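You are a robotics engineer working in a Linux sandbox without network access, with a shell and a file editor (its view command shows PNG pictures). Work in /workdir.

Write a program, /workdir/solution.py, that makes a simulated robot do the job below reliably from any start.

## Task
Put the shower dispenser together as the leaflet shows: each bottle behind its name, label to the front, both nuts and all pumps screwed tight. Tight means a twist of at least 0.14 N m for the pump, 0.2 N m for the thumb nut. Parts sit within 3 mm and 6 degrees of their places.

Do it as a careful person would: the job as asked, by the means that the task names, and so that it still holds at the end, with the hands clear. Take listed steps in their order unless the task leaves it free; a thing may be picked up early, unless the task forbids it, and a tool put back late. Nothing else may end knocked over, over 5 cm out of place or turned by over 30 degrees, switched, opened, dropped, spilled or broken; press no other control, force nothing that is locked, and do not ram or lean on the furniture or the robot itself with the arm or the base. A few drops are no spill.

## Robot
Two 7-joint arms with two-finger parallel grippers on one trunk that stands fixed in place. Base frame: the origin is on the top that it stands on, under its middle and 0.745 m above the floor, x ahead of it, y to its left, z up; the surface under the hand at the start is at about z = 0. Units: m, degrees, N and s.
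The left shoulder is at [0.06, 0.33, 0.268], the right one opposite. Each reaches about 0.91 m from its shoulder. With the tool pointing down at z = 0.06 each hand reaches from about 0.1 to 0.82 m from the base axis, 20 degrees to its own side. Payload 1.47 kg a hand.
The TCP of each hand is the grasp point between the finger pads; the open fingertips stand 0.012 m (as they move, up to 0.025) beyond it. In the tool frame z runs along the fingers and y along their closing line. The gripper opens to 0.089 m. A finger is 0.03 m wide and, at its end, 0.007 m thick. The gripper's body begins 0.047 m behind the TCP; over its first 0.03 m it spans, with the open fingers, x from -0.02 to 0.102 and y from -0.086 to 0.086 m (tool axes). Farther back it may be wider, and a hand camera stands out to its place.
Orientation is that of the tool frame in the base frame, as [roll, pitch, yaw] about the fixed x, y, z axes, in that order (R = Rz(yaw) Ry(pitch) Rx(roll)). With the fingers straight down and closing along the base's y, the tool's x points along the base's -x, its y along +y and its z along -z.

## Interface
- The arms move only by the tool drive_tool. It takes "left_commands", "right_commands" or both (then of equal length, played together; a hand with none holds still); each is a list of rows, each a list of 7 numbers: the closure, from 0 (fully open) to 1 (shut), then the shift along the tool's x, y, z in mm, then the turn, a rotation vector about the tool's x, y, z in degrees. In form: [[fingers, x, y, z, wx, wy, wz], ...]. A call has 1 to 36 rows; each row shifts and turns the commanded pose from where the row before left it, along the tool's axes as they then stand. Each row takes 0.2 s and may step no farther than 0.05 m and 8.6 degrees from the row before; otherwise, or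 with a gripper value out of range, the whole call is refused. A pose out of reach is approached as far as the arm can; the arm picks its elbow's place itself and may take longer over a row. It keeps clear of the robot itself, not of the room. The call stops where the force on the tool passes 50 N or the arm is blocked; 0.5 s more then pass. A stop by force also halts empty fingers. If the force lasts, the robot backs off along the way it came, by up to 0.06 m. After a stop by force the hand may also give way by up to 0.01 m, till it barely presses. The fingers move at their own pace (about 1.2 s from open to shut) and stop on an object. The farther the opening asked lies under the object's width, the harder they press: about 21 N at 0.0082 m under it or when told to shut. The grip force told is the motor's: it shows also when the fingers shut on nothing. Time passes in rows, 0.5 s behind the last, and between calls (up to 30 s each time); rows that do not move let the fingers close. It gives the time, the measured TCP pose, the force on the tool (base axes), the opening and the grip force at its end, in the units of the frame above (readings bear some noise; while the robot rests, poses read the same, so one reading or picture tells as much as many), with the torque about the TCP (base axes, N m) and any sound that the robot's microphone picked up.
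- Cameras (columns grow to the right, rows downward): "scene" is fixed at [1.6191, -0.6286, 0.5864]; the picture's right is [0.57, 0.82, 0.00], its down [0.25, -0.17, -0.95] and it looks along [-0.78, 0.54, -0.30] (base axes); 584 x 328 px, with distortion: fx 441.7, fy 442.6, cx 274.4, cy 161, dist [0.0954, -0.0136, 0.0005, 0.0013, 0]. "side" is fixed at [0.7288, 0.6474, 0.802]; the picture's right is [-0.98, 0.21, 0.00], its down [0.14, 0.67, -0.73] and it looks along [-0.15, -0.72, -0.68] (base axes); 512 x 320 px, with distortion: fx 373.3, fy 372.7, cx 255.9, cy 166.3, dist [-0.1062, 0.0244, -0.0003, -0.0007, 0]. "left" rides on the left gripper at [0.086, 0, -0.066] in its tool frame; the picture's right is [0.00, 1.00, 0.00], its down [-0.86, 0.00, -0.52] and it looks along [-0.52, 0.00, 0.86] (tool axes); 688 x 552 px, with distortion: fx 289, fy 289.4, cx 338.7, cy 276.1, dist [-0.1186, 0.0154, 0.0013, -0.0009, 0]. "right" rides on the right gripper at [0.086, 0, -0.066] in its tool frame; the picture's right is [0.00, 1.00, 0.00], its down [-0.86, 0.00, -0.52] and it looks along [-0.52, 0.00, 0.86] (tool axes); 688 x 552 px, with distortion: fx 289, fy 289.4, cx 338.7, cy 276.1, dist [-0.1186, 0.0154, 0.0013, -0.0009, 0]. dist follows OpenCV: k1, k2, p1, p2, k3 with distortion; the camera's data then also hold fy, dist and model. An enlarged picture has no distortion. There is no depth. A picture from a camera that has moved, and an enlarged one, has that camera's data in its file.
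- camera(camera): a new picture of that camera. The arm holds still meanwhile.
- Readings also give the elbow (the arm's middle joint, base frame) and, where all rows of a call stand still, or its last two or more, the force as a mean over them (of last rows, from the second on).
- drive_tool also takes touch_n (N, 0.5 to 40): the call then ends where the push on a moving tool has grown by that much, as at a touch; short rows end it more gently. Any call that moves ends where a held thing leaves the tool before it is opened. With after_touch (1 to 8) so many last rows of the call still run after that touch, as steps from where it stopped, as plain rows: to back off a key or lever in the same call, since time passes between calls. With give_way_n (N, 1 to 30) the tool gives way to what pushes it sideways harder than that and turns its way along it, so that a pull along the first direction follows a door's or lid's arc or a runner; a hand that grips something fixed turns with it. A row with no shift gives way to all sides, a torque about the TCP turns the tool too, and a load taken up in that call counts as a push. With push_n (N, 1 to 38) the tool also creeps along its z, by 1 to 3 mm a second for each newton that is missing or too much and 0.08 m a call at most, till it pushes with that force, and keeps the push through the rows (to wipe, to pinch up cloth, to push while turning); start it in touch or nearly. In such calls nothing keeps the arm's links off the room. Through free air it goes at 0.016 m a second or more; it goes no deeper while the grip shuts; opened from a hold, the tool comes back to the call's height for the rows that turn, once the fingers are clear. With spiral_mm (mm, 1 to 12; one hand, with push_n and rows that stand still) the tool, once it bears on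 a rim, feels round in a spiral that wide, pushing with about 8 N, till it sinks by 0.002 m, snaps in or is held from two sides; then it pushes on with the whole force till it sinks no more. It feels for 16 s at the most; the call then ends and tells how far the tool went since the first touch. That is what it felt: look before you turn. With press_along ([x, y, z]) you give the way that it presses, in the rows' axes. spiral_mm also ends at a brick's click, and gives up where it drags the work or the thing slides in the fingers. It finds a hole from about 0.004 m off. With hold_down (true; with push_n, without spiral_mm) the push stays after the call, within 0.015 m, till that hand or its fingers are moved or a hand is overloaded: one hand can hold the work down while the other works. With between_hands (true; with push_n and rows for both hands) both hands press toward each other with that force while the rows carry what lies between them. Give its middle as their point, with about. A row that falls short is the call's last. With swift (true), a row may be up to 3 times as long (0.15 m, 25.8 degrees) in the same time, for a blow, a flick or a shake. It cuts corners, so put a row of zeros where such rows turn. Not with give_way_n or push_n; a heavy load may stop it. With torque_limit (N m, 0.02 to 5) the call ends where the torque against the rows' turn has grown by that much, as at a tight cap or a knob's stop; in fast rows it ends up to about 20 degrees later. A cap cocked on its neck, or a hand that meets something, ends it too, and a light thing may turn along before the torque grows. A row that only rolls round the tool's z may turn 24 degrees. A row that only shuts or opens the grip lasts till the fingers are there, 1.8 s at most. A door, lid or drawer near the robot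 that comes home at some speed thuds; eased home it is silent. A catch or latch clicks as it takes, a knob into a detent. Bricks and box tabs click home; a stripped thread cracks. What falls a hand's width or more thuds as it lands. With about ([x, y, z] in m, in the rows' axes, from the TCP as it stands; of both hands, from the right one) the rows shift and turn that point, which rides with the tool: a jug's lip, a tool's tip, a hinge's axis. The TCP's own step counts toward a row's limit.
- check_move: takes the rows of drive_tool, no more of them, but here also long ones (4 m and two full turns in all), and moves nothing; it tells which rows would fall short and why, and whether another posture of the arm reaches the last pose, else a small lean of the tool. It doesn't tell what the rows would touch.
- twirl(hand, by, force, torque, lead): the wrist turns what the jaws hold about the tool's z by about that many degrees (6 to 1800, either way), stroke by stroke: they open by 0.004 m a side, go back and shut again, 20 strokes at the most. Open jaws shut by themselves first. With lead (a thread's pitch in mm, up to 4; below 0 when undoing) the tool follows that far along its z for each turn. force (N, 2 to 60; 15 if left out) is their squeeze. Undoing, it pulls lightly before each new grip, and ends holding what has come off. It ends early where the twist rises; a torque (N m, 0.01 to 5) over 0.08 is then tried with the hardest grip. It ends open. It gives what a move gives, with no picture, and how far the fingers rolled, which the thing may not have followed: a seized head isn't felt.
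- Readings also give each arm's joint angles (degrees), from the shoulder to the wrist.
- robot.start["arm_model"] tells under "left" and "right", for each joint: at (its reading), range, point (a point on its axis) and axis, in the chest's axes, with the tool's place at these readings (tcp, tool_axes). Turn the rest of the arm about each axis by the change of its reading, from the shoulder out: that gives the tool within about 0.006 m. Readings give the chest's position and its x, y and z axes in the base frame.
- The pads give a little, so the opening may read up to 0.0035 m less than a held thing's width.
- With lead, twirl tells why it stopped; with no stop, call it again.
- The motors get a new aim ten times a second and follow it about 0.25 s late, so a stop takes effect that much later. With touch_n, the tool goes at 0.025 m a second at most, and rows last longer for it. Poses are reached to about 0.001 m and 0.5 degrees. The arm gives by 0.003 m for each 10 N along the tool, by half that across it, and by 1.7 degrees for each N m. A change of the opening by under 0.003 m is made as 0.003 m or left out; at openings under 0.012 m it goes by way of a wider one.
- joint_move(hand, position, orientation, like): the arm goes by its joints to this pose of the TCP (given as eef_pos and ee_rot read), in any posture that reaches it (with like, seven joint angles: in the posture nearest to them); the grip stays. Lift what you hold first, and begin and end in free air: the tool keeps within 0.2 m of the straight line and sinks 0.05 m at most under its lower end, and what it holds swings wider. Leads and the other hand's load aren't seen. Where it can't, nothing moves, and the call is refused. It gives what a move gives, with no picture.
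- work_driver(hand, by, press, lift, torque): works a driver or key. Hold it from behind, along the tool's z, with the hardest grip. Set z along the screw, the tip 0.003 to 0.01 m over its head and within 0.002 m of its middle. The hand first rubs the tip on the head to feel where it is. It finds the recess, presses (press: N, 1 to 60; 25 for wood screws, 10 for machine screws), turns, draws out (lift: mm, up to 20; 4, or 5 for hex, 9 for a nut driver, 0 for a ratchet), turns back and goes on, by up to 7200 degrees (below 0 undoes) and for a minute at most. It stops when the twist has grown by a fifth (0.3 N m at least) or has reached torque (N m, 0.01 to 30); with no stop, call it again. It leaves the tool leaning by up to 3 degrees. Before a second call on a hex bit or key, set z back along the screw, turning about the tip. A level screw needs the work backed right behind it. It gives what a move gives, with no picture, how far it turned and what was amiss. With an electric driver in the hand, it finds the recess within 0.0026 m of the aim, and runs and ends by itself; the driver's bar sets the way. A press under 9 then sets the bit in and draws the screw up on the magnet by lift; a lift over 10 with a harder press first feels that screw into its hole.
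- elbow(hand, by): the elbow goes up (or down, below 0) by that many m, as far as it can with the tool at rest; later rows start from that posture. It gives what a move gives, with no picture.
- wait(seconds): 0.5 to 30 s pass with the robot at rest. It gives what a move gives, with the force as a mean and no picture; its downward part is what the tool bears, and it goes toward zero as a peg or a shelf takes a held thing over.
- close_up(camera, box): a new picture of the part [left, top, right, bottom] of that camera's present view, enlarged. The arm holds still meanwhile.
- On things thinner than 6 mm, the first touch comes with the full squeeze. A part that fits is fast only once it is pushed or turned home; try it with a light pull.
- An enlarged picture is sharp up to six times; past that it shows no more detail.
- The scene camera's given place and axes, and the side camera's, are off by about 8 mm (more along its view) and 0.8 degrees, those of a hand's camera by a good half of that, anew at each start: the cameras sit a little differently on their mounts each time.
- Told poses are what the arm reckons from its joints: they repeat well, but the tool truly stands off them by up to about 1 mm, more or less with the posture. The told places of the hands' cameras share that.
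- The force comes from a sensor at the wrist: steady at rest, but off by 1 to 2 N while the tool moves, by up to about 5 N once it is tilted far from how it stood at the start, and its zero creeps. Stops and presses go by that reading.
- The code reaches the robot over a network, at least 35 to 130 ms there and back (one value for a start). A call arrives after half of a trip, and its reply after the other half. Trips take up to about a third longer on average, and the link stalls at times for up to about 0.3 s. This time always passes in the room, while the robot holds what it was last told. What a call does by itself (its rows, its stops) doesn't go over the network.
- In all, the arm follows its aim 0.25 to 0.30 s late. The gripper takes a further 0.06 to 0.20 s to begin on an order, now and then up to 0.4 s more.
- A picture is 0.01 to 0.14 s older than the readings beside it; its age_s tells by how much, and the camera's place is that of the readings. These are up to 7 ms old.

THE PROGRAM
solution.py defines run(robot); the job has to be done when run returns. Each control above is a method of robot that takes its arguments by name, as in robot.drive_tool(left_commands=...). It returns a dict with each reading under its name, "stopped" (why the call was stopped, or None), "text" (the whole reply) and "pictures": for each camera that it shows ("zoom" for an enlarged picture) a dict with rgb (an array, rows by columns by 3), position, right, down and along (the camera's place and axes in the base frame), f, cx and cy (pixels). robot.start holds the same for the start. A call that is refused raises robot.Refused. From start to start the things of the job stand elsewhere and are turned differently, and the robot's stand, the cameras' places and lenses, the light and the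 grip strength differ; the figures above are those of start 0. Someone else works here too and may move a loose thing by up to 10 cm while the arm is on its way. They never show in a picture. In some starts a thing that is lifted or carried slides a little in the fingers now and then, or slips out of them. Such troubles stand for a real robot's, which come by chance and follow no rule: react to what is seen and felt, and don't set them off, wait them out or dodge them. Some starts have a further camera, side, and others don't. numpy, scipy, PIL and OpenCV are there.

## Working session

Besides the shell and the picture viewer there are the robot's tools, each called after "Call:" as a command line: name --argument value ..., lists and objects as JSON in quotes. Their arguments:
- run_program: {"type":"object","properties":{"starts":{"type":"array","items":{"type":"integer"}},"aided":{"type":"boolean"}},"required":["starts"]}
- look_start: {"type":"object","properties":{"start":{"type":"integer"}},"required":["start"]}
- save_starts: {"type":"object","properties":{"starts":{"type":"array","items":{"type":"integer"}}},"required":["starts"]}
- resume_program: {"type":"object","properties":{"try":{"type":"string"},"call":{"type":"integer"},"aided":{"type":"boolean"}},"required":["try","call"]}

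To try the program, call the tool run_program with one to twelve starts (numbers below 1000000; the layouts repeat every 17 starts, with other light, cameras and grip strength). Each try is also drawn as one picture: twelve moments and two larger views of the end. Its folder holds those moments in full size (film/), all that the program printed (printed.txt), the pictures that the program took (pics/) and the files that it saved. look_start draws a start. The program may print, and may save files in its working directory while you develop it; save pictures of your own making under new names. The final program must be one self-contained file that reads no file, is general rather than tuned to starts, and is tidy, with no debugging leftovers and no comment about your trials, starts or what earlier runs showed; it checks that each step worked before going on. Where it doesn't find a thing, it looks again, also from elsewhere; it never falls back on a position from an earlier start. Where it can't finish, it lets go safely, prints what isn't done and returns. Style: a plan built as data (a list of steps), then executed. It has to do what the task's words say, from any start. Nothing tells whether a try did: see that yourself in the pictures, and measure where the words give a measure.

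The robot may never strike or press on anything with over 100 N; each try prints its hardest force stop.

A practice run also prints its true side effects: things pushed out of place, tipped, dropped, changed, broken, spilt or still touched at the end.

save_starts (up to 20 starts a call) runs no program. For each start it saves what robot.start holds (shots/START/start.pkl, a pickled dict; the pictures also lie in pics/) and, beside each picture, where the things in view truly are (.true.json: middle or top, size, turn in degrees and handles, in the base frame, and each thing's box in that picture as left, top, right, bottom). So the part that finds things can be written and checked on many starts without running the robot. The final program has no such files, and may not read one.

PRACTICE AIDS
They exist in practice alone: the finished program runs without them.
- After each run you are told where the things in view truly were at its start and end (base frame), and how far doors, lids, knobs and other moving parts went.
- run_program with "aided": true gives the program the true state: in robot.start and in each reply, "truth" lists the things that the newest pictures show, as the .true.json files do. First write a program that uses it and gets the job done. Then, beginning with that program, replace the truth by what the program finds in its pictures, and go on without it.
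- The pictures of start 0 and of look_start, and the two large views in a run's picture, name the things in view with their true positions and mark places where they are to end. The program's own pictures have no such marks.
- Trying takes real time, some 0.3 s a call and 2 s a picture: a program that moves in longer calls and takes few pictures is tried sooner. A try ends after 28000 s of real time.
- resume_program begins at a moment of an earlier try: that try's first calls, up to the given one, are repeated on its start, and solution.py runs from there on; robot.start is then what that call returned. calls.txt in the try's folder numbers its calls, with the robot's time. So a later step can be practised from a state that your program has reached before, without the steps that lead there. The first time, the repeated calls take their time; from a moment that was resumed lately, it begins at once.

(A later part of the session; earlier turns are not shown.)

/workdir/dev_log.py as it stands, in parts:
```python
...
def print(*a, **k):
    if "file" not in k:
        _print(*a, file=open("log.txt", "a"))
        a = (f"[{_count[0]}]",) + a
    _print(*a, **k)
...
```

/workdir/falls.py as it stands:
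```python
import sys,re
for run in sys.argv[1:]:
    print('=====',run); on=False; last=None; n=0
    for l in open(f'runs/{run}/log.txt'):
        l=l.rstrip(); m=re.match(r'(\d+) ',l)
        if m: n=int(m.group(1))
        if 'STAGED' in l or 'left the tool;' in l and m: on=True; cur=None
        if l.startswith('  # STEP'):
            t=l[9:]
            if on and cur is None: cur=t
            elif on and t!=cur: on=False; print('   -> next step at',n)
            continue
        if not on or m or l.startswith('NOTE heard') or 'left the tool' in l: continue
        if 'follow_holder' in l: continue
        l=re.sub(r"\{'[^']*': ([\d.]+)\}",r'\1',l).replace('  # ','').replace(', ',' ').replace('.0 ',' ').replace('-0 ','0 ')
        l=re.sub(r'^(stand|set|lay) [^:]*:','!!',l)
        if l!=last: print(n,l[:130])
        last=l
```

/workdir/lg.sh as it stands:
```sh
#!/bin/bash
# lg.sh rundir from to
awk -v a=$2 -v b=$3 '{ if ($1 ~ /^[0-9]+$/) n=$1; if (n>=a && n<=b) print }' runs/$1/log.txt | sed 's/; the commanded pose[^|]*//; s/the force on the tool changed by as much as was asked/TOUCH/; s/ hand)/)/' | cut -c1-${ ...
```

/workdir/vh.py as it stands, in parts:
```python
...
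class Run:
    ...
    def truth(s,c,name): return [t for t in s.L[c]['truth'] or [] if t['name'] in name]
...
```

Call:
run_program --starts '[1,8,10,6,13]' --aided true

```text
start 1: the program ran to its end; ended at 1149 s after 749 calls; force stops 0; side effects: none; picture: runs/029_start1/film.png
truly, at the start (base frame, m): shampoo bottle middle [0.56, -0.188, 0.075], turned 96.0 degrees; shower gel bottle middle [0.47, -0.13, 0.075], turned 82.0 degrees; hand soap bottle middle [0.65, -0.246, 0.075], turned 94.0 degrees; locking bar middle [0.655, 0.07, 0.024], turned 90.0 degrees; pump middle [0.635, 0.347, 0.091], turned -180.0 degrees; pump middle [0.56, 0.347, 0.091], turned -180.0 degrees; pump middle [0.485, 0.347, 0.091], turned -180.0 degrees; thumb nut middle [0.631, 0.269, 0.017], turned -164.0 degrees; thumb nut middle [0.553, 0.275, 0.017], turned -91.0 degrees; dispenser holder middle [0.515, 0.07, 0.077], turned 90.0 degrees; shower dispenser leaflet middle [0.271, 0.178, 0.133], turned 98.0 degrees; beige work board middle [0.56, 0.07, 0.061], turned 90.0 degrees
truly, at the end (base frame, m): shampoo bottle middle [0.51, 0.002, 0.087], turned 89.0 degrees; shower gel bottle middle [0.512, 0.071, 0.087], turned 89.0 degrees; hand soap bottle middle [0.513, 0.141, 0.087], turned 89.0 degrees; locking bar middle [0.512, 0.072, 0.129], turned 89.0 degrees; pump middle [0.52, 0.14, 0.116], turned 87.0 degrees; pump middle [0.519, 0.07, 0.116], turned 90.0 degrees; pump middle [0.517, 0.002, 0.116], turned 86.0 degrees; thumb nut middle [0.51, -0.051, 0.146], turned -89.0 degrees; thumb nut middle [0.513, 0.193, 0.146], turned -37.0 degrees; shower dispenser leaflet middle [0.271, 0.178, 0.133], turned 98.0 degrees
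[52] NOTE heard: thud
[54] STAGED FALL of shampoo bottle [0.538, -0.094, 0.304]
[54] stand the shampoo bottle behind its name: the right hand did not arrive (the held thing left the tool)
[147] NOTE heard: thud
[149] STAGED FALL of shower gel bottle [0.492, -0.029, 0.304]
[149] stand the shower gel bottle behind its name: the right hand did not arrive (the held thing left the tool)
[248] NOTE heard: thud
[250] STAGED FALL of thumb nut 1 [0.609, 0.2, 0.19]
[250] set thumb nut 1 on its thread: the left hand did not arrive (the held thing left the tool)
[489] NOTE heard: thud
[491] STAGED FALL of pump 2 [0.539, 0.217, 0.296]
[491] set pump 2 on its thread: the left hand did not arrive (the held thing left the tool)
[517] set pump 2 on its thread: the fingers met something on the way to the pump 2
[598] set pump 2 on its thread: the left hand did not arrive (it met something)
[749] The dispenser is put together.
[749] real time 1811 cpu 121 turned []

start 8: the program ran to its end; ended at 351 s after 197 calls; force stops 0; side effects: none; picture: runs/029_start8/film.png
truly, at the start (base frame, m): shampoo bottle middle [0.56, -0.288, 0.075], turned 96.0 degrees; shower gel bottle middle [0.47, -0.23, 0.075], turned 82.0 degrees; hand soap bottle middle [0.655, -0.363, 0.075], turned -168.0 degrees; locking bar middle [0.655, -0.03, 0.024], turned 90.0 degrees; pump middle [0.635, 0.247, 0.091], turned -180.0 degrees; pump middle [0.56, 0.247, 0.091], turned -180.0 degrees; pump middle [0.485, 0.247, 0.091], turned -180.0 degrees; thumb nut middle [0.65, 0.16, 0.017], turned 90.0 degrees; thumb nut middle [0.57, 0.16, 0.017], turned 90.0 degrees; shower dispenser leaflet middle [0.218, 0.013, 0.133], turned 94.0 degrees; dispenser holder middle [0.515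, -0.03, 0.077], turned 90.0 degrees; red t-shirt middle [0.54, 0.786, 0.028], its own corners (two of the hem, then the upper outer ends) [[0.603, 0.768, 0.002], [0.574, 0.855, 0.002], [0.544, 0.882, 0.001], [0.584, 0.704, 0.001]], the middle of its top edge [0.44, 0.807, 0.002], 20% lying open; beige work board middle [0.56, -0.03, 0.061], turned 90.0 degrees
truly, at the end (base frame, m): shampoo bottle middle [0.515, -0.1, 0.087], turned 91.0 degrees; shower gel bottle middle [0.514, -0.03, 0.087], turned 90.0 degrees; hand soap bottle middle [0.515, 0.04, 0.087], turned 90.0 degrees; locking bar middle [0.582, -0.03, 0.018], turned 90.0 degrees; pump middle [0.635, 0.247, 0.091], turned 180.0 degrees; pump middle [0.56, 0.247, 0.091], turned 180.0 degrees; pump middle [0.485, 0.247, 0.091], turned 180.0 degrees; thumb nut middle [0.65, 0.16, 0.017], turned 90.0 degrees; thumb nut middle [0.57, 0.16, 0.017], turned 90.0 degrees; shower dispenser leaflet middle [0.218, 0.013, 0.133], turned 94.0 degrees
[48] stand the shampoo bottle behind its name: the right hand did not arrive (stopped in row 4 (right hand): the held thing left the tool; the commanded pose is now the measured one)
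[110] NOTE heard: thud
[112] STAGED FALL of locking bar [0.515, -0.031, 0.19]
[112] lay the locking bar over the necks: the right hand did not arrive (the held thing left the tool)
[137] lay the locking bar over the necks: the fingers met something on the way to the locking bar
[154] lay the locking bar over the necks: the fingers met something on the way to the locking bar
[174] lay the locking bar over the necks: the fingers met something on the way to the locking bar
[194] lay the locking bar over the necks: the fingers met something on the way to the locking bar
[195] GAVE UP lay the locking bar over the necks
[197] Not done: lay the locking bar over the necks; set thumb nut 1 on its thread; set thumb nut 2 on its thread; set pump 1 on its thread; set pump 2 on its thread; set pump 3 on its thread; clear the hands
[197] real time 534 cpu 29 turned []

start 10: the program ran to its end; ended at 1413 s after 943 calls; force stops 0; side effects: none; picture: runs/029_start10/film.png
truly, at the start (base frame, m): shampoo bottle middle [0.517, -0.303, 0.075], turned -30.0 degrees; shower gel bottle middle [0.42, -0.23, 0.075], turned 82.0 degrees; hand soap bottle middle [0.614, -0.325, 0.075], turned -132.0 degrees; locking bar middle [0.605, -0.03, 0.024], turned 90.0 degrees; pump middle [0.585, 0.247, 0.091], turned -180.0 degrees; pump middle [0.51, 0.247, 0.091], turned -180.0 degrees; pump middle [0.435, 0.247, 0.091], turned -180.0 degrees; thumb nut middle [0.597, 0.179, 0.017], turned 99.0 degrees; thumb nut middle [0.538, 0.163, 0.017], turned 162.0 degrees; shower dispenser leaflet middle [0.193, 0.028, 0.133], turned 82.0 degrees; dispenser holder middle [0.465, -0.03, 0.077], turned 90.0 degrees; beige work board middle [0.51, -0.03, 0.061],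 turned 90.0 degrees
truly, at the end (base frame, m): shampoo bottle middle [0.465, -0.106, 0.11], turned 92.0 degrees; shower gel bottle middle [0.465, -0.03, 0.087], turned 91.0 degrees; hand soap bottle middle [0.465, 0.039, 0.087], turned 89.0 degrees; locking bar middle [0.465, -0.028, 0.144], turned 90.0 degrees; pump middle [0.473, 0.039, 0.116], turned 87.0 degrees; pump middle [0.472, -0.033, 0.117], turned 90.0 degrees; pump middle [0.472, -0.101, 0.139], turned 90.0 degrees; thumb nut middle [0.465, 0.092, 0.146], turned -45.0 degrees; thumb nut middle [0.46, 0.227, 0.017], turned 164.0 degrees; shower dispenser leaflet middle [0.193, 0.028, 0.133], turned 82.0 degrees
[77] NOTE heard: thud
[79] STAGED FALL of hand soap bottle [0.592, -0.271, 0.304]
[79] stand the hand soap bottle behind its name: the right hand did not arrive (the held thing left the tool)
[106] stand the hand soap bottle behind its name: the right hand did not arrive (stopped in row 4 (right hand): the held thing left the tool; the commanded pose is now the measured one)
[171] STAGED FALL of locking bar [0.606, -0.03, 0.189]
[171] lay the locking bar over the necks: the right hand did not arrive (the held thing left the tool)
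[207] set thumb nut 1 on its thread: the fingers did not close on the thumb nut 1
[251] set thumb nut 1 on its thread: the thumb nut 1 is not to be found
[271] set thumb nut 1 on its thread: no hand can get the thumb nut 1 to its place
[291] set thumb nut 1 on its thread: no hand can get the thumb nut 1 to its place
[356] set thumb nut 1 on its thread: no hand can get the thumb nut 1 to its place
[356] GAVE UP set thumb nut 1 on its thread
[365] NOTE heard: thud
[367] STAGED FALL of thumb nut 2 [0.47, 0.089, 0.199]
[367] set thumb nut 2 on its thread: the left hand did not arrive (the held thing left the tool)
[515] NOTE heard: thud | stopped in row 6 (right hand): the held thing left the tool; the commanded pose is now the measured one
[515] set thumb nut 2 on its thread: the right hand did not arrive (stopped in row 6 (right hand): the held thing left the tool; the commanded pose is now the measured one)
[545] set thumb nut 2 on its thread: the right hand did not arrive (stopped in row 4 (right hand): the held thing left the tool; the commanded pose is now the measured one)
[574] NOTE heard: thud | stopped in row 7 (right hand): the held thing left the tool; the commanded pose is now the measured one
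[574] set thumb nut 2 on its thread: the right hand did not arrive (stopped in row 7 (right hand): the held thing left the tool; the commanded pose is now the measured one)
[645] STAGED FALL of pump 2 [0.48, 0.055, 0.297]
[645] set pump 2 on its thread: the left hand did not arrive (the held thing left the tool)
[675] set pump 2 on its thread: the fingers did not close on the pump 2
[704] set pump 2 on its thread: the fingers met something on the way to the pump 2
[879] set pump 2 on its thread: the pump 2 does not sit as it should
[920] set pump 2 on its thread: the pump 2 does not sit as it should
[920] GAVE UP set pump 2 on its thread
[943] The dispenser is put together.
[943] real time 2176 cpu 156 turned []

start 6: the program ran to its end; ended at 1632 s after 988 calls; force stops 0; side effects: sd shampoo pump on the floor; picture: runs/029_start6/film.png
truly, at the start (base frame, m): shampoo bottle middle [0.263, -0.175, 0.075], turned 51.0 degrees; shower gel bottle middle [0.221, -0.064, 0.075], turned 56.0 degrees; hand soap bottle middle [0.286, -0.28, 0.075], turned 49.0 degrees; locking bar middle [0.513, -0.06, 0.024], turned 45.0 degrees; pump middle [0.695, 0.15, 0.091], turned 135.0 degrees; pump middle [0.642, 0.203, 0.091], turned 135.0 degrees; pump middle [0.588, 0.256, 0.091], turned 135.0 degrees; thumb nut middle [0.644, 0.093, 0.017], turned 11.0 degrees; thumb nut middle [0.587, 0.134, 0.017], turned 45.0 degrees; shower dispenser leaflet middle [0.269, 0.297, 0.133], turned 67.0 degrees; dispenser holder middle [0.414, 0.039, 0.077], turned 45.0 degrees; beige work board middle [0.445, 0.007, 0.061], turned 45.0 degrees
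truly, at the end (base frame, m): shampoo bottle middle [0.361, -0.013, 0.109], turned 45.0 degrees; shower gel bottle middle [0.414, 0.04, 0.087], turned 45.0 degrees; hand soap bottle middle [0.463, 0.089, 0.087], turned 45.0 degrees; locking bar middle [0.414, 0.041, 0.144], turned 45.0 degrees; pump middle [0.909, -0.376, -0.716], turned 38.0 degrees; pump middle [0.416, 0.033, 0.117], turned 42.0 degrees; pump middle [0.369, -0.015, 0.139], turned 43.0 degrees; thumb nut middle [0.5, 0.125, 0.146], turned 123.0 degrees; thumb nut middle [0.554, 0.024, 0.022], turned 32.0 degrees; shower dispenser leaflet middle [0.269, 0.297, 0.133], turned 67.0 degrees
[118] STAGED FALL of thumb nut 1 [0.457, 0.045, 0.201]
[118] set thumb nut 1 on its thread: the left hand did not arrive (the held thing left the tool)
[149] set thumb nut 1 on its thread: the fingers met something on the way to the thumb nut 1
[183] set thumb nut 1 on its thread: the fingers met something on the way to the thumb nut 1
[214] set thumb nut 1 on its thread: the fingers met something on the way to the thumb nut 1
[243] set thumb nut 1 on its thread: the fingers met something on the way to the thumb nut 1
[244] GAVE UP set thumb nut 1 on its thread
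[268] NOTE heard: thud
[270] STAGED FALL of pump 1 [0.447, 0.088, 0.297]
[270] set pump 1 on its thread: the left hand did not arrive (the held thing left the tool)
[306] set pump 1 on its thread: the pump 1 is not where it was seen
[370] set pump 1 on its thread: the fingers met something on the way to the pump 1
[489] set pump 1 on its thread: the left hand did not arrive (it met something)
[548] NOTE heard: thud
[550] STAGED FALL of pump 2 [0.526, 0.119, 0.296]
[550] set pump 2 on its thread: the left hand did not arrive (the held thing left the tool)
[579] set pump 2 on its thread: the fingers did not close on the pump 2
[613] set pump 2 on its thread: the fingers did not close on the pump 2
[646] set pump 2 on its thread: the fingers did not close on the pump 2
[813] NOTE heard: thud
[814] NOTE heard: thud
[815] STAGED FALL of pump 3 [0.461, 0.09, 0.301]
[815] set pump 3 on its thread: the left hand did not arrive (the held thing left the tool)
[855] set pump 3 on its thread: the pump 3 is not to be found
[906] set pump 3 on its thread: the pump 3 is not to be found
[947] set pump 3 on its thread: the pump 3 is not to be found
[986] set pump 3 on its thread: the pump 3 is not to be found
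[986] GAVE UP set pump 3 on its thread
[988] The dispenser is put together.
[988] real time 2398 cpu 247 turned []

start 13: the program ran to its end; ended at 935 s after 584 calls; force stops 0; side effects: sd nut0 on the floor; picture: runs/029_start13/film.png
truly, at the start (base frame, m): shampoo bottle middle [0.56, -0.288, 0.075], turned 96.0 degrees; shower gel bottle middle [0.47, -0.23, 0.075], turned 82.0 degrees; hand soap bottle middle [0.645, -0.315, 0.075], turned -92.0 degrees; locking bar middle [0.655, -0.03, 0.024], turned 90.0 degrees; pump middle [0.635, 0.247, 0.091], turned -180.0 degrees; pump middle [0.56, 0.247, 0.091], turned -180.0 degrees; pump middle [0.485, 0.247, 0.091], turned -180.0 degrees; thumb nut middle [0.658, 0.16, 0.017], turned 86.0 degrees; thumb nut middle [0.57, 0.16, 0.017], turned 90.0 degrees; red t-shirt middle [0.54, 0.786, 0.028], its own corners (two of the hem, then the upper outer ends) [[0.603, 0.768, 0.002], [0.574, 0.855, 0.002], [0.544, 0.882, 0.001], [0.584, 0.704, 0.001]], the middle of its top edge [0.44, 0.807, 0.002], 20% lying open; shower dispenser leaflet middle [0.238, 0.081, 0.133], turned 83.0 degrees; dispenser holder middle [0.515, -0.03, 0.077], turned 90.0 degrees
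truly, at the end (base frame, m): shampoo bottle middle [0.671, 0.089, 0.048], turned -175.0 degrees; shower gel bottle middle [0.613, 0.07, 0.064], turned -88.0 degrees; hand soap bottle middle [0.538, 0.055, 0.104], turned -178.0 degrees; locking bar middle [0.611, 0.115, 0.097], turned -158.0 degrees; pump middle [0.549, 0.081, 0.115], turned 157.0 degrees; pump middle [0.605, 0.095, 0.08], turned -94.0 degrees; pump middle [0.668, 0.119, 0.047], turned -176.0 degrees; thumb nut middle [0.907, -0.506, -0.726], turned -97.0 degrees; thumb nut middle [0.538, -0.201, 0.022], turned -177.0 degrees; shower dispenser leaflet middle [0.238, 0.081, 0.133], turned 83.0 degrees
[127] NOTE heard: thud
[129] STAGED FALL of thumb nut 2 [0.575, 0.12, 0.169]
[129] set thumb nut 2 on its thread: the left hand did not arrive (the held thing left the tool)
[362] NOTE heard: thud
[364] STAGED FALL of pump 3 [0.52, 0.048, 0.298]
[364] set pump 3 on its thread: the left hand did not arrive (the held thing left the tool)
[474] NOTE heard: thud
[482] set pump 3 on its thread: the left hand did not arrive (it met something)
[495] NOTE heard: thud
[496] NOTE heard: thud
[524] set pump 3 on its thread: the fingers met something on the way to the pump 3
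[554] set pump 3 on its thread: the fingers met something on the way to the pump 3
[581] set pump 3 on its thread: the fingers met something on the way to the pump 3
[582] GAVE UP set pump 3 on its thread
[584] The dispenser is put together.
[584] real time 1561 cpu 111 turned []
```

```bash
cd /workdir && python3 - <<'E'
import json
for run in ('029_start10','029_start6'):
    print(run); last=None
    for l in open(f'runs/{run}/truth.jsonl'):
        d=json.loads(l)
        t=d['truth'] or []
        if isinstance(t,dict): t=t.get('things',t)
        for x in t:
            if x.get('name','').startswith('shampoo'):
                m=[round(v,3) for v in x['middle']]
                if m!=last: print(d['call'],d['tag'],m)
                last=m
E
```

```text
029_start10Traceback (most recent call last):
  File "<stdin>", line 10, in <module>
KeyError: 'middle'
```

```bash
cd /workdir && ./lg.sh 029_start6 25 60 260
```

```text
25 camera left look_around<find_parts
26 49 l drive 9 {'swift': 1.0} [0.6672, 0.1422, 0.3201] [179.8, 0.0, -62.3] F [0.2, 0.1, 0.0] M [-0.01, 0.02, 0.01] op 0.0888 0.0 j [22, -10, 6, -48] 
27 camera left look_around<find_parts
28 52 l drive 9 {'swift': 1.0} [0.6883, 0.2369, 0.3199] [179.9, 0.1, 36.7] F [-0.2, -0.1, -0.1] M [0.01, -0.04, 0.0] op 0.0888 0.0 j [20, -24, 15, 39] 
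29 camera left look_around<find_parts
30 54 l drive 9 {'swift': 1.0} [0.6012, 0.2573, 0.3199] [179.8, 0.1, 127.2] F [0.0, 0.0, -0.2] M [0.0, -0.01, 0.0] op 0.0888 0.1 j [43, -43, 12, 127] 
31 camera left look_around<find_parts
  # find pump 1 True {'pump 1': 0.95} ('at', [-32.5, 270.5, 112.8, 0.0, 0.0, 90.0])
  # find pump 2 True {'pump 2': 0.35} ('at', [118.0, 270.5, 113.1, 0.0, 0.0, 89.6])
  # find pump 3 True {'pump 3': 0.95} ('at', [42.7, 270.5, 112.8, 0.0, 0.0, 89.4])
  # find shampoo bottle True {'shampoo bottle': 0.85} ('at', [45.2, -259.0, -0.9, -0.0, -0.0, -83.0])
  # find shower gel bottle True {'shower gel bottle': 0.8} ('at', [-63.3, -210.0, -1.0, -0.0, 0.0, 11.7])
  # find hand soap bottle True {'hand soap bottle': 0.36} ('at', [135.6, -317.4, -0.6, -0.0, -0.0, -84.1])
32 60 l drive 3 {'swift': 1.0} [0.6012, 0.2572, 0.3199] [179.8, 0.1, 127.2] F [0.0, -0.1, 0.0] M [0.02, -0.01, 0.0] op 0.0888 0.1 j [43, -43, 12, 127] 
33 63 l joint 0  [0.2801, 0.3, 0.4204] [-180.0, -0.1, -8.0] F [0.2, -0.2, -0.2] M [0.02, 0.02, 0.02] op 0.0888 0.0 j [8, 0, 0, 0] 
34 64 r drive 2 {'swift': 1.0} [0.3001, -0.4194, 0.4001] [-179.8, 0.0, -20.7] F [0.0, -0.1, 0.1] M [0.01, 0.0, 0.0] op 0.0888 0.0 j [-20, 0, 0, 0] 
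35 68 r joint 0  [0.1857, -0.1655, 0.3193] [-179.8, 0.0, -172.3] F [-0.1, -0.2, 0.1] M [0.02, -0.01, 0.01] op 0.0888 0.1 j [56, -2, -1, -133] 
36 camera right look_around<find_parts
37 70 r drive 9 {'swift': 1.0} [0.2619, -0.1025, 0.3207] [-180.0, -0.1, 93.2] F [-0.1, -0.1, 0.1] M [0.01, -0.03, 0.0] op 0.0888 0.1 j [27, 16, 9, -55] 
38 camera right look_around<find_parts
39 73 r drive 10 {'swift': 1.0} [0.3245, -0.1804, 0.3211] [-179.7, 0.0, -15.3] F [0.0, -0.2, 0.0] M [0.03, 0.0, 0.0] op 0.0888 0.0 j [-6, 25, 16, 27] 
40 camera right look_around<find_parts
41 74 r drive 2 {'swift': 1.0} [0.3244, -0.1804, 0.321] [-179.7, 0.0, -15.3] F [0.0, 0.0, 0.0] M [0.0, 0.0, 0.0] op 0.0888 0.2 j [-6, 25, 16, 27] 
42 77 r joint 0  [0.2474, -0.2425, 0.3201] [-179.9, 0.0, -110.0] F [0.0, -0.2, 0.1] M [0.03, -0.01, 0.01] op 0.0888 0.1 j [22, 2, 1, 133] 
43 camera right look_around<find_parts
  # find shampoo bottle True {'shampoo bottle': 0.89} ('at', [47.2, -258.1, -1.0, -0.0, 0.0, 7.5])
  # find shower gel bottle True {'shower gel bottle': 0.88} ('at', [-61.5, -208.7, -0.9, -0.0, 0.0, 11.9])
  # find hand soap bottle True {'hand soap bottle': 0.91} ('at', [137.2, -316.5, -0.5, -0.0, 0.0, 4.7])
44 80 r drive 6 {'swift': 1.0} [0.269, -0.2988, 0.2124] [179.8, 0.1, -130.6] F [-0.2, 0.3, 0.1] M [-0.04, -0.03, 0.01] op 0.0888 0.1 j [11, -2, -2, 141] 
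45 camera right look_at_front<find_label
  # find locking bar True {'locking bar': 0.47} ('at', [140.1, 0.1, 12.1, 0.0, -0.0, -180.0])
  # find thumb nut 1 True {'thumb nut 1': 0.8} ('at', [125.2, 201.4, 0.4, -0.0, 0.0, 40.5])
  # find thumb nut 2 True {'thumb nut 2': 0.8} ('at', [55.0, 190.6, -0.1, -0.0, 0.0, 48.5])
  # STEP stand the shampoo bottle behind its name
46 87 r drive 9 {'swift': 1.0} [0.2632, -0.175, 0.2136] [179.7, 0.0, -38.8] F [0.1, -0.3, 0.0] M [0.04, 0.0, 0.01] op 0.05 0.0 j [46, -8, -6, 82] 
47 camera right take<fit_part
  # recheck shampoo bottle 0.87 {'shampoo bottle': 0.87} [0.4, 0.0, 0.1, 0.0, -0.0, -0.4]
48 88 r drive 2  [0.2635, -0.1759, 0.2093] [179.7, 0.0, -39.3] F [0.0, -0.1, 0.1] M [0.01, -0.01, 0.0] op 0.05 0.1 j [46, -8, -6, 82] 
49 92 r drive 16 {'touch_n': 5.0} [0.2629, -0.1761, 0.1382] [-179.7, 0.1, -39.3] F [0.0, -0.1, 0.3] M [0.01, 0.01, 0.0] op 0.05 0.1 j [46, -10, -7, 82] 
50 94 r drive 1  [0.2629, -0.1761, 0.1381] [-179.7, 0.1, -39.3] F [-0.2, 0.1, 0.2] M [-0.03, -0.02, 0.0] op 0.0232 24.5 j [46, -10, -7, 82] 
51 95 r drive 4  [0.2634, -0.176, 0.1692] [-179.7, 0.1, -39.3] F [-0.2, 0.0, -0.4] M [0.0, -0.03, 0.01] op 0.0232 25.0 j [46, -8, -6, 82] 
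52 99 r drive 18  [0.3636, -0.0102, 0.2009] [-179.7, -0.1, -44.8] F [-0.1, 0.1, -0.2] M [-0.01, -0.02, 0.0] op 0.0232 24.5 j [48, -1, 0, 92] 
53 camera right look_at_load<seat
  # in_fingers shampoo bottle None {'shampoo bottle': 0.63} [0.2, 0.1, 0.0, 0.4, -0.3, 0.0]
  # follow_holder holder None {'holder': 0.91} [-0.9, -0.2, -0.0, 0.0, -0.0, 0.1]
54 101 r drive 4  [0.3636, -0.01, 0.1827] [179.9, 0.2, -44.8] F [-0.1, 0.0, -0.2] M [0.01, -0.01, 0.01] op 0.0232 24.8 j [48, -1, 0, 91] 
55 104 r drive 14 {'touch_n': 3.0} [0.3648, -0.0098, 0.1503] [179.9, 0.5, -45.0] F [0.3, -1.0, 0.7] M [-0.17, -0.21, -0.03] op 0.0232 25.0 j [47, -1, 1, 91] stopped in row 14 (right): TOUCH
56 106 r drive 1  [0.3636, -0.0091, 0.1504] [179.9, 0.5, -45.0] F [0.0, -0.2, 0.1] M [0.04, -0.02, 0.01] op 0.0364 0.1 j [47, -1, 1, 91] 
57 107 r drive 4  [0.3646, -0.0102, 0.2103] [180.0, 0.5, -45.0] F [-0.1, -0.1, 0.1] M [0.01, -0.03, 0.0] op 0.0364 0.0 j [47, 0, 0, 91] 
58 camera right check<fit_part
  # follow_holder holder None {'holder': 0.87} [0.3, 0.1, -0.1, -0.0, -0.0, -0.0]
  # recheck shampoo bottle 0.71 {'shampoo bottle': 0.71} [0.9, 0.4, 0.1, 0.0, -0.0, -0.0]
  # STEP stand the shower gel bottle behind its name
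59 109 r drive 5 {'swift': 1.0} [0.3651, -0.0104, 0.32] [179.9, 0.5, -45.0] F [-0.2, 0.0, 0.0] M [0.0, -0.04, 0.0] op 0.0364 0.0 j [46, 0, 0, 91] 
60 112 r joint 0  [0.2996, -0.4201, 0.4] [179.9, 0.0, -20.6] F [-0.2, -0.3, -0.1] M [0.03, -0.03, 0.01] op 0.0364 0.1 j [-20, 0, 0, 0] 
```

```bash
cd /workdir && python3 - <<'E'
import json
for run in ('029_start10','029_start6','029_start13'):
    print(run); last=None
    for l in open(f'runs/{run}/truth.jsonl'):
        d=json.loads(l)
        t=d['truth'] or []
        if isinstance(t,dict): t=t.get('things',t)
        for x in t:
            if x.get('name','').startswith('shampoo') and 'middle' in x:
                m=[round(v,3) for v in x['middle']]
                if last is None or max(abs(a-b) for a,b in zip(m,last))>0.0025: print(d['call'],d['tag'],m); last=m
E
```

```text
029_start10
029_start6
029_start13
```

```bash
cd /workdir && python3 falls.py 029_start8 029_start13 | head -90
```

```text
===== 029_start8
59 find shampoo bottle True 0.35 ('at' [45.3 -257.9 -0.8 0 0 5.9])
59 recheck shower gel bottle 0.87 0.87 [0 0.2 -0.2 0 0 -0.0]
59 recheck hand soap bottle 0.88 0.88 [-0.1 0 -0.3 0 0 0.5]
61 recheck shampoo bottle 0.91 0.91 [0.2 -0.3 0.2 0 0 0.4]
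67 in_fingers shampoo bottle None 0.57 [0.4 0.4 1.9 0.1 0.5 -1.1]
72 recheck shampoo bottle 0.91 0.91 [1.2 -0.2 0.7 0 0 0.9]
   -> next step at 72
112 STAGED FALL of locking bar [0.515 -0.031 0.19]
122 find locking bar True 0.14 ('at' [66.4 -0.5 5.9 24 -0.1 178.1])
130 find locking bar True 0.96 [0 -0.2 0.2 0 0.1 -0.0]
135 recheck locking bar 0.99 0.99 [-0.6 0.8 0.3 0 -0.5 0.0]
137 !! the fingers met something on the way to the locking bar
147 find locking bar True 0.96 ('at' [66.4 -0.3 5.9 24.1 -0.1 178.0])
152 recheck locking bar 0.99 0.99 [0.2 -0.8 0 -0.1 -0.5 -0.0]
154 !! the fingers met something on the way to the locking bar
165 find locking bar True 0.96 ('at' [66.4 -0.2 5.6 24 -0.1 178.1])
172 recheck locking bar 0.98 0.98 [-0.3 0 0 -0.2 -0.6 0.1]
174 !! the fingers met something on the way to the locking bar
187 find locking bar True 0.96 ('at' [66.6 -0.4 5.8 23.8 -0.1 178.1])
192 recheck locking bar 0.99 0.99 [-0.5 0.4 0.4 0 -0.4 -0.0]
194 !! the fingers met something on the way to the locking bar
195 GAVE UP lay the locking bar over the necks
197 Not done: lay the locking bar over the necks; set thumb nut 1 on its thread; set thumb nut 2 on its thread; set pump 1 on its thre
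197 end shampoo bottle [1.2 -70.2 12.8 0 0 0.9]
197 end shower gel bottle [1.3 -0.1 12.6 0 0 -0.7]
197 end hand soap bottle [1.4 69.9 12.4 0 0 -0.2]
197 end thumb nut 1 [136.1 190.5 0 0 0 -5.8]
197 end thumb nut 2 [56.2 190.7 -0.2 0 0 -3.0]
197 end pump 1 [-29.3 270.9 111.7 0 0 89.4]
197 end pump 2 [45.9 270.8 111.7 0 0 89.1]
197 end pump 3 [121 270.7 111.9 0 0 88.7]
197 real time 534 cpu 29 turned []
===== 029_start13
129 STAGED FALL of thumb nut 2 [0.575 0.12 0.169]
139 find thumb nut 2 True 0.96 ('at' [115.5 208.6 15.8 -18.1 -179 -0.1])
151 find thumb nut 2 True 0.72 [0.3 0.1 -1.4 -0.2 -0.1 -2.9]
151 recheck pump 1 0.95 0.95 [-0.1 0.1 0 0 0 -0.4]
151 recheck pump 2 0.94 0.94 [0 0.1 0 0 0 -0.4]
151 recheck pump 3 0.9 0.9 [0 0.1 0 0 0 -0.2]
153 recheck thumb nut 2 0.85 0.85 [-0.3 -0.7 0.1 0 0 0.0]
159 in_fingers thumb nut 2 None 0.16 [0.9 0.4 -0.3 0.3 0.1 0.0]
171 find thumb nut 2 True 0.97 ('at' [110.8 120.1 15.9 -13.8 -179.4 -0.2])
183 find thumb nut 2 True 0.66 [0 0.3 -1.1 0.3 -0.1 -7.6]
189 recheck thumb nut 2 0.89 0.89 [-0.5 -0.3 0 0 0.1 0.3]
195 in_fingers thumb nut 2 None 0.18 [0.8 -0.4 0.9 0.1 0.2 0.0]
207 find thumb nut 2 True 0.97 ('at' [70.9 -199.4 16 -2 -179.8 0.6])
219 find thumb nut 2 True 0.63 [0.2 0 -1.5 -0.2 -0.4 2.4]
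224 recheck thumb nut 2 0.88 0.88 [0.5 -1.4 0.1 0 0 0.2]
234 in_fingers thumb nut 2 None 0.2 [-0.2 0.4 -0.3 0.1 -0.1 0.0]
247 find thumb nut 2 True 0.46 ('at' [77.4 -194.9 13.4 90.2 52.6 -90.5])
259 find thumb nut 2 True 0.41 [-1.3 0.2 -0.2 1.4 0.2 0.0]
264 recheck thumb nut 2 0.9 0.9 [0 0.1 1.1 -0.5 0.1 0.0]
274 in_fingers thumb nut 2 None 0.16 [0.4 0.2 -0.1 -0.2 0.4 0.0]
287 find thumb nut 2 True 0.97 ('at' [68.2 -201 0.7 0 0 -119.5])
299 find thumb nut 2 True 0.73 [-0.1 0.2 1.3 0 0 -1.3]
302 recheck thumb nut 2 0.94 0.94 [-0.4 0.8 0 0 0 1.0]
308 in_fingers thumb nut 2 None 0.15 [0.6 -0.7 -0.8 0.3 0.4 0.0]
313 recheck thumb nut 2 0.93 0.93 [-0.5 -0.1 -0.1 0 0 -0.0]
   -> next step at 313
364 STAGED FALL of pump 3 [0.52 0.048 0.298]
374 find pump 3 True 0.36 ('at' [119 195.6 16.3 54 75.4 47.2])
387 find pump 3 True 0.23 [-0.5 0.6 -0.1 -0.4 0 -0.3]
389 recheck pump 3 0.88 0.88 [-0.5 -0.3 0.4 0.4 -0.2 -0.2]
395 in_fingers pump 3 None 0.2 [-0.2 -0.7 -0.5 0 -0.3 0.1]
408 find pump 3 True 0.88 ('at' [158.5 170.5 16.5 91.8 -8.7 -46.5])
421 find pump 3 True 0.27 [-0.6 0.9 -0.2 -1.5 -0.2 -8.0]
426 recheck pump 3 0.76 0.76 [0 -0.3 1 -0.3 0.4 -0.0]
436 in_fingers pump 3 None 0.1 [-0.5 -0.6 -1.9 -0.6 0.1 0.6]
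452 find pump 3 True 0.36 ('at' [0.7 69.7 137.7 0 0 -24.3])
466 find pump 3 True 0.7 [0.3 0.2 0.2 0.4 -1.1 0.2]
470 recheck pump 3 0.89 0.89 [0.8 -0.3 -0.1 0 0 -0.0]
476 in_fingers pump 3 None 0.26 [-1.4 -0.2 -1.8 0.4 0.2 -0.0]
480 in_fingers pump 3 None 0.31 [-0.5 -0.2 -1 0.2 0.2 -0.1]
480 follow_neck hand soap bottle None 0.08 [0 0 0 0 0 0.0]
482 !! the left hand did not arrive (it met something)
487 in_fingers pump 3 None 0.41 [0 0 0 0 0 0.0]
503 find pump 3 True 0.27 ('at' [40.4 129.3 131 -32.3 45.4 59.7])
517 find pump 3 True 0.21 [56.2 -37.1 4.6 -13.2 19.9 104.3]
522 recheck pump 3 0.84 0.84 [-0.2 -0.3 0.3 0.1 0.8 0.4]
524 !! the fingers met something on the way to the pump 3
534 find pump 3 True 0.42 ('at' [42.5 129.3 130.4 -32.2 46 57.0])
548 find pump 3 True 0.16 [59.7 -36 8.6 -13.7 18.7 104.6]
552 recheck pump 3 0.85 0.85 [-0.5 -0.1 0.2 0.3 -0.2 -0.5]
554 !! the fingers met something on the way to the pump 3
564 find pump 3 True 0.39 ('at' [151.6 177.1 52.5 -63.1 56.5 77.9])
577 find pump 3 True 0.16 [-1.7 0.5 0.5 1.3 -0.7 2.5]
579 recheck pump 3 0.59 0.59 [-0.1 -0.1 -0.8 -0.8 -0.2 0.2]
581 !! the fingers met something on the way to the pump 3
582 GAVE UP set pump 3 on its thread
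```

```bash
cd /workdir && python3 - <<'E'
import json
l=open('runs/029_start6/truth.jsonl').readlines()[20]
d=json.loads(l); print(d['call'], json.dumps(d['truth'])[:1200])
E
./lg.sh 029_start13 466 497 250
```

```text
64 [{"name": "shampoo bottle", "centre": [0.364, -0.01, 0.087], "size": [0.05, 0.05, 0.131], "yaw": 45.0, "tilt": 0, "foot_top_z": [0.021, 0.152]}, {"name": "shower gel bottle", "centre": [0.221, -0.064, 0.075], "size": [0.05, 0.05, 0.131], "yaw": 56.0, "tilt": 0, "foot_top_z": [0.009, 0.14]}, {"name": "hand soap bottle", "centre": [0.286, -0.28, 0.075], "size": [0.05, 0.05, 0.131], "yaw": 49.0, "tilt": 0, "foot_top_z": [0.009, 0.14]}, {"name": "locking bar", "centre": [0.513, -0.06, 0.024], "size": [0.274, 0.044, 0.006], "yaw": 45.0, "tilt": 0, "foot_top_z": [0.021, 0.027]}, {"name": "pump", "centre": [0.695, 0.15, 0.091], "size": [0.033, 0.048, 0.14], "yaw": 135.0, "tilt": 0, "foot_top_z": [0.021, 0.161]}, {"name": "pump", "centre": [0.642, 0.203, 0.091], "size": [0.033, 0.048, 0.14], "yaw": 135.0, "tilt": 0, "foot_top_z": [0.021, 0.161]}, {"name": "pump", "centre": [0.588, 0.256, 0.091], "size": [0.033, 0.048, 0.14], "yaw": 135.0, "tilt": 0, "foot_top_z": [0.021, 0.161]}, {"name": "thumb nut", "centre": [0.644, 0.093, 0.017], "size": [0.025, 0.025, 0.016], "yaw": 11.0, "tilt": 0, "foot_top_z": [0.009, 0.025]}, {"name": "thumb nut", "centre": [0.587, 0.134, 0.017], "size": [0.025, 0
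466 close_up left look_around<search
  # find pump 3 True {'pump 3': 0.7} [0.3, 0.2, 0.2, 0.4, -1.1, 0.2]
467 755 l drive 2 {'swift': 1.0} [0.417, 0.0176, 0.3207] [179.8, 0.1, -176.1] F [0.2, 0.0, 0.2] M [-0.01, 0.03, 0.01] op 0.0481 0.1 j [16, 25, 0, -135] 
468 759 l joint 0  [0.5132, 0.0399, 0.3204] [-179.7, -1.2, -24.1] F [0.1, 0.3, 0.1] M [-0.05, 0.0, 0.01] op 0.0481 0.1 j [32, 1, -1, 9] 
469 760 l drive 4  [0.5122, 0.0396, 0.2485] [-179.6, -1.0, -24.2] F [0.1, 0.0, 0.3] M [-0.01, 0.0, 0.01] op 0.0481 0.0 j [32, 2, -1, 9] 
470 camera left take<fit_part
  # recheck pump 3 0.89 {'pump 3': 0.89} [0.8, -0.3, -0.1, -0.0, -0.0, -0.0]
471 762 l drive 2  [0.5132, 0.0389, 0.2435] [-179.6, -1.0, -24.2] F [0.2, 0.1, 0.0] M [-0.02, 0.03, 0.01] op 0.0481 0.0 j [32, 2, -1, 9] 
472 765 l drive 15 {'touch_n': 5.0} [0.5141, 0.0385, 0.1733] [-179.6, -1.0, -24.2] F [0.0, 0.3, 0.6] M [-0.05, -0.01, 0.01] op 0.0477 0.0 j [31, 2, -1, 9] 
473 766 l drive 1  [0.5149, 0.0385, 0.1748] [-179.7, -1.0, -24.2] F [-0.4, 0.4, 2.3] M [-0.03, -0.03, 0.0] op 0.0329 26.9 j [31, 2, -1, 9] 
NOTE heard: thud
474 769 l drive 10  [0.5147, 0.0393, 0.2891] [-179.3, -0.8, -24.2] F [0.3, 0.4, -3.6] M [0.13, 0.04, 0.01] op 0.0329 26.5 j [31, 2, -1, 9] heard: thud
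475 771 l drive 7  [0.5152, 0.0396, 0.2999] [179.9, 0.1, -2.2] F [0.1, 0.1, -3.5] M [0.14, 0.08, 0.01] op 0.0329 27.0 j [32, 1, 0, 30] 
476 camera left look_at_load<seat
  # in_fingers pump 3 None {'pump 3': 0.26} [-1.4, -0.2, -1.8, 0.4, 0.2, -0.0]
  # follow_holder holder None {'holder': 0.57} [0.0, 0.0, 0.0, -0.0, 0.0, 0.0]
477 772 l drive 2  [0.5164, 0.0401, 0.2906] [179.7, 0.1, -2.2] F [-0.2, 0.1, -3.7] M [0.15, 0.05, 0.01] op 0.0329 26.8 j [32, 1, 0, 30] 
478 774 l drive 6 {'touch_n': 2.0} [0.5163, 0.0396, 0.2688] [179.7, 0.1, -2.2] F [-0.1, 0.0, -3.6] M [0.16, 0.05, 0.02] op 0.0329 26.4 j [32, 1, 0, 30] 
479 776 l drive 7  [0.5169, 0.0393, 0.2172] [179.4, 0.0, -2.1] F [0.2, 0.1, -2.2] M [0.02, 0.03, 0.02] op 0.0329 27.1 j [31, 1, 0, 30] 
480 camera left look_at_load<seat
  # in_fingers pump 3 None {'pump 3': 0.31} [-0.5, -0.2, -1.0, 0.2, 0.2, -0.1]
  # follow_neck hand soap bottle None {'hand soap bottle': 0.08} [0.0, 0.0, 0.0, 0.0, -0.0, 0.0]
481 778 l drive 4  [0.5197, 0.0388, 0.2002] [179.0, -1.1, -1.7] F [0.1, 0.7, 12.9] M [0.14, 0.12, -0.02] op 0.0329 26.9 j [31, 1, 0, 31] 
482 779 l drive 2  [0.5199, 0.0388, 0.2001] [179.0, -1.1, -1.6] F [0.7, 0.3, 12.6] M [0.14, 0.11, -0.01] op 0.0329 26.4 j [31, 1, 0, 31] 
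set pump 3 on its thread: the left hand did not arrive (it met something)
483 782 l drive 10  [0.5181, 0.0396, 0.3051] [179.3, -0.3, -1.6] F [0.1, 0.1, -3.9] M [0.06, 0.15, 0.0] op 0.0329 27.4 j [31, 2, 0, 31] 
484 783 l drive 2  [0.5181, 0.0396, 0.3051] [179.3, -0.3, -1.6] F [0.0, 0.4, -3.8] M [0.01, 0.13, 0.0] op 0.0329 26.8 j [31, 2, 0, 31] 
485 784 l drive 5  [0.5202, 0.0381, 0.3147] [178.9, -1.0, -1.7] F [0.0, 0.1, -3.9] M [0.07, 0.13, 0.0] op 0.0329 26.7 j [31, 2, 0, 31] 
486 786 l drive 5  [0.5174, 0.039, 0.303] [179.9, -1.4, -24.2] F [-0.3, 0.1, -3.6] M [0.11, 0.04, 0.0] op 0.0329 26.8 j [29, 4, -1, 9] 
487 camera left look_at_load<set_aside
  # in_fingers pump 3 None {'pump 3': 0.41} [0.0, 0.0, 0.0, 0.0, -0.0, 0.0]
488 787 l drive 2  [0.516, 0.039, 0.2915] [179.9, -1.3, -24.1] F [-0.1, 0.3, -3.2] M [0.08, 0.06, 0.0] op 0.0329 26.9 j [29, 4, -1, 9] 
489 789 l drive 6 {'touch_n': 2.0} [0.5165, 0.0385, 0.2691] [179.6, -1.4, -24.1] F [-0.5, 0.4, -3.3] M [0.08, 0.01, 0.0] op 0.0329 26.7 j [29, 4, -1, 9] 
490 791 l drive 7  [0.5178, 0.0388, 0.2181] [179.5, -1.8, -24.1] F [0.0, 0.3, -1.4] M [-0.09, -0.13, 0.02] op 0.0329 26.6 j [29, 4, -1, 9] 
491 792 l drive 4  [0.5193, 0.0371, 0.1978] [179.5, -2.3, -24.1] F [1.0, -0.3, 10.2] M [0.1, 0.03, 0.02] op 0.0329 26.7 j [29, 4, -1, 9] 
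492 793 l drive 2  [0.5192, 0.0369, 0.1977] [179.5, -2.3, -24.1] F [1.0, -0.6, 10.0] M [0.09, 0.01, 0.02] op 0.0329 26.6 j [29, 4, -1, 9] 
493 795 l drive 36 {'touch_n': 3.0} [0.5198, 0.0368, 0.1975] [179.6, -2.6, -24.1] F [0.7, 0.3, -0.3] M [-0.03, -0.03, 0.01] op 0.0329 27.3 j [29, 4, -1, 9] stopped in row 3 (left): TOUCH
494 796 l drive 1  [0.52, 0.037, 0.1978] [179.6, -2.6, -24.0] F [-0.1, 0.9, 0.3] M [0.01, -0.01, 0.03] op 0.0466 0.3 j [29, 4, -1, 9] 
NOTE heard: thud
495 798 l drive 5  [0.5174, 0.0383, 0.2574] [179.6, -2.6, -24.1] F [0.0, 0.3, -0.3] M [-0.05, -0.02, 0.0] op 0.0462 0.0 j [29, 4, -1, 9] heard: thud
  # STEP set pump 3 on its thread
NOTE heard: thud
496 801 l drive 11 {'swift': 1.0} [0.5045, 0.105, 0.3197] [-179.8, 0.0, 107.9] F [0.0, 0.2, -0.3] M [-0.03, -0.02, 0.01] op 0.0884 0.0 j [31, -4, 0, 134] heard: thud
497 camera left look_around<search
```

```bash
cd /workdir && ./lg.sh 029_start8 131 137 250; ./lg.sh 029_start8 149 154 250;  ./lg.sh 029_start8 169 174 250; ./lg.sh 029_start8 189 194 250; ls runs/029_start8/pics | sed -n 1,200p | tr '\n' ' '
```

```text
131 243 r drive 3 {'swift': 1.0} [0.4873, -0.0343, 0.3197] [179.8, 0.0, 169.6] F [-0.7, -0.1, -0.4] M [0.02, -0.1, -0.01] op 0.0615 0.1 j [19, 17, -2, -133] 
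132 244 r joint 0  [0.5801, -0.1983, 0.3207] [-179.9, -35.1, 89.7] F [-0.9, -0.4, -0.7] M [0.07, -0.11, -0.1] op 0.0615 0.1 j [-27, 30, 32, -96] 
133 245 r elbow 0 {'by': 0.2} [0.5802, -0.198, 0.3205] [-179.9, -35.0, 89.6] F [-1.1, -0.3, -0.2] M [0.03, -0.12, -0.11] op 0.0615 0.0 j [-27, 30, 32, -96] right hand out of reach, approached as far as the arm can: row 1
134 248 r drive 8  [0.581, -0.1974, 0.0979] [-179.9, -35.0, 89.6] F [-0.9, -0.2, -0.3] M [0.03, -0.1, -0.09] op 0.0615 0.1 j [-23, 29, 33, -111] 
135 camera right take<grasp_for_goal
  # recheck locking bar 0.99 {'locking bar': 0.99} [-0.6, 0.8, 0.3, 0.0, -0.5, 0.0]
136 249 r drive 2  [0.5825, -0.1953, 0.0942] [-179.3, -34.8, 89.3] F [-0.9, -0.1, -0.1] M [-0.01, -0.11, -0.09] op 0.0615 0.0 j [-23, 29, 33, -110] 
137 252 r drive 15 {'touch_n': 5.0} [0.5832, -0.1616, 0.0461] [-179.3, -34.8, 89.2] F [-1.1, 0.0, 0.2] M [0.0, -0.1, -0.1] op 0.0615 0.4 j [-19, 29, 33, -110] stopped in row 14 (right): TOUCH
lay the locking bar over the necks: the fingers met something on the way to the locking bar
149 271 r joint 0  [0.5803, -0.1976, 0.3206] [-180.0, 35.0, -90.6] F [-0.7, -0.3, -0.4] M [0.06, -0.08, -0.08] op 0.0615 0.1 j [-15, 16, 34, 82] 
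150 272 r elbow 0 {'by': 0.2} [0.5804, -0.1974, 0.3204] [179.9, 35.0, -90.7] F [-0.7, -0.2, -0.5] M [0.06, -0.09, -0.09] op 0.0615 0.1 j [-15, 16, 34, 83] right hand out of reach, approached as far as the arm can: row 1
151 274 r drive 8  [0.5807, -0.1973, 0.0975] [-179.9, 34.9, -90.2] F [-0.7, -0.1, -0.4] M [0.02, -0.09, -0.08] op 0.0615 0.0 j [-12, 16, 40, 65] 
152 camera right take<grasp_for_goal
  # recheck locking bar 0.99 {'locking bar': 0.99} [0.2, -0.8, 0.0, -0.1, -0.5, -0.0]
153 275 r drive 2  [0.581, -0.1938, 0.095] [179.4, 35.2, -90.7] F [-0.6, -0.2, -0.4] M [0.03, -0.07, -0.08] op 0.0615 0.1 j [-14, 19, 39, 66] 
154 279 r drive 16 {'touch_n': 5.0} [0.5799, -0.16, 0.046] [179.2, 35.2, -90.7] F [-1.0, -0.1, 0.3] M [0.06, -0.03, -0.07] op 0.0619 0.4 j [-10, 20, 41, 64] stopped in row 15 (right): TOUCH
lay the locking bar over the necks: the fingers met something on the way to the locking bar
169 304 l joint 0  [0.583, 0.1308, 0.3196] [179.9, -30.0, -90.6] F [0.0, 0.3, -0.1] M [-0.03, 0.01, 0.01] op 0.0619 0.0 j [-11, 23, 27, -87] 
170 304 l elbow 0 {'by': 0.2} [0.5828, 0.1309, 0.3199] [180.0, -30.0, -90.6] F [0.0, 0.5, 0.4] M [-0.04, 0.0, 0.0] op 0.0619 0.1 j [-11, 23, 27, -87] left hand out of reach, approached as far as the arm can: row 1
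171 307 l drive 8  [0.5828, 0.1308, 0.1019] [179.8, -30.1, -90.1] F [-0.1, 0.6, 0.4] M [-0.03, 0.0, 0.01] op 0.0619 0.0 j [-9, 23, 30, -101] 
172 camera left take<grasp_for_goal
  # recheck locking bar 0.98 {'locking bar': 0.98} [-0.3, -0.0, -0.0, -0.2, -0.6, 0.1]
173 308 l drive 2  [0.584, 0.1273, 0.0987] [179.6, -29.6, -90.0] F [-0.3, 0.6, 0.5] M [-0.03, -0.03, 0.02] op 0.0619 0.0 j [-8, 23, 30, -100] 
174 312 l drive 16 {'touch_n': 5.0} [0.5835, 0.0967, 0.0459] [179.4, -29.6, -90.0] F [-0.4, 0.3, 1.2] M [-0.01, 0.02, 0.02] op 0.0619 0.1 j [-5, 24, 29, -100] stopped in row 16 (left): TOUCH
lay the locking bar over the necks: the fingers met something on the way to the locking bar
189 336 r joint 0  [0.5803, -0.1981, 0.32] [179.9, -34.8, 89.6] F [-0.8, -0.5, -0.1] M [0.05, -0.11, -0.1] op 0.0615 0.1 j [-28, 31, 31, -96] 
190 337 r elbow 0 {'by': 0.2} [0.5805, -0.198, 0.32] [179.9, -34.9, 89.6] F [-0.9, -0.3, 0.0] M [0.02, -0.11, -0.11] op 0.0615 0.1 j [-28, 31, 32, -96] right hand out of reach, approached as far as the arm can: row 1
191 340 r drive 8  [0.5804, -0.1975, 0.0982] [-179.8, -35.0, 89.5] F [-0.8, -0.4, 0.0] M [0.04, -0.1, -0.09] op 0.0615 0.1 j [-24, 30, 33, -111] 
192 camera right take<grasp_for_goal
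  # recheck locking bar 0.99 {'locking bar': 0.99} [-0.5, 0.4, 0.4, -0.0, -0.4, -0.0]
193 341 r drive 2  [0.5819, -0.1947, 0.0949] [-179.9, -35.0, 89.6] F [-0.8, -0.4, 0.0] M [0.02, -0.1, -0.08] op 0.0615 0.1 j [-24, 30, 33, -111] 
194 344 r drive 15 {'touch_n': 5.0} [0.5816, -0.1601, 0.0463] [-179.8, -35.0, 89.6] F [-0.7, -0.9, 0.9] M [0.03, -0.08, -0.08] op 0.0615 0.2 j [-19, 30, 33, -111] stopped in row 15 (right): TOUCH
lay the locking bar over the necks: the fingers met something on the way to the locking bar
000_left.json 000_left.png 000_right.json 000_right.png 000_scene.json 000_scene.png 000_side.json 000_side.png 006_right.json 006_right.png 009_right.json 009_right.png 011_right.json 011_right.png 014_right.json 014_right.png 020_left.json 020_left.png 023_left.json 023_left.png 025_left.json 025_left.png 028_left.json 028_left.png 032_left.json 032_left.png 034_left.json 034_left.png 037_left.json 037_left.png 039_left.json 039_left.png 046_right.json 046_right.png 048_right.json 048_right.png 051_right.json 051_right.png 053_right.json 053_right.png 056_right.json 056_right.png 066_right.json 066_right.png 068_right.json 068_right.png 071_right.json 071_right.png 074_right.json 074_right.png 077_right.json 077_right.png 085_right.json 085_right.png 091_right.json 091_right.png 093_right.json 093_right.png 101_right.json 101_right.png 108_right.json 108_right.png 113_right.json 113_right.png 120_right.json 120_right.png 125_right.json 125_right.png 130_right.json 130_right.png 143_right.json 143_right.png 145_right.json 145_right.png 147_right.json 147_right.png 149_right.json 149_right.png 151_right.json 151_right.png 154_right.json 154_right.png 156_right.json 156_right.png 158_right.json 158_right.png 164_right.json 164_right.png 170_right.json 170_right.png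 172_right.json 172_right.png 175_right.json 175_right.png 177_right.json 177_right.png 182_right.json 182_right.png 189_right.json 189_right.png 191_right.json 191_right.png 193_right.json 193_right.png 196_right.json 196_right.png 204_left.json 204_left.png 213_right.json 213_right.png 215_right.json 215_right.png 217_right.json 217_right.png 221_right.json 221_right.png 226_right.json 226_right.png 
```

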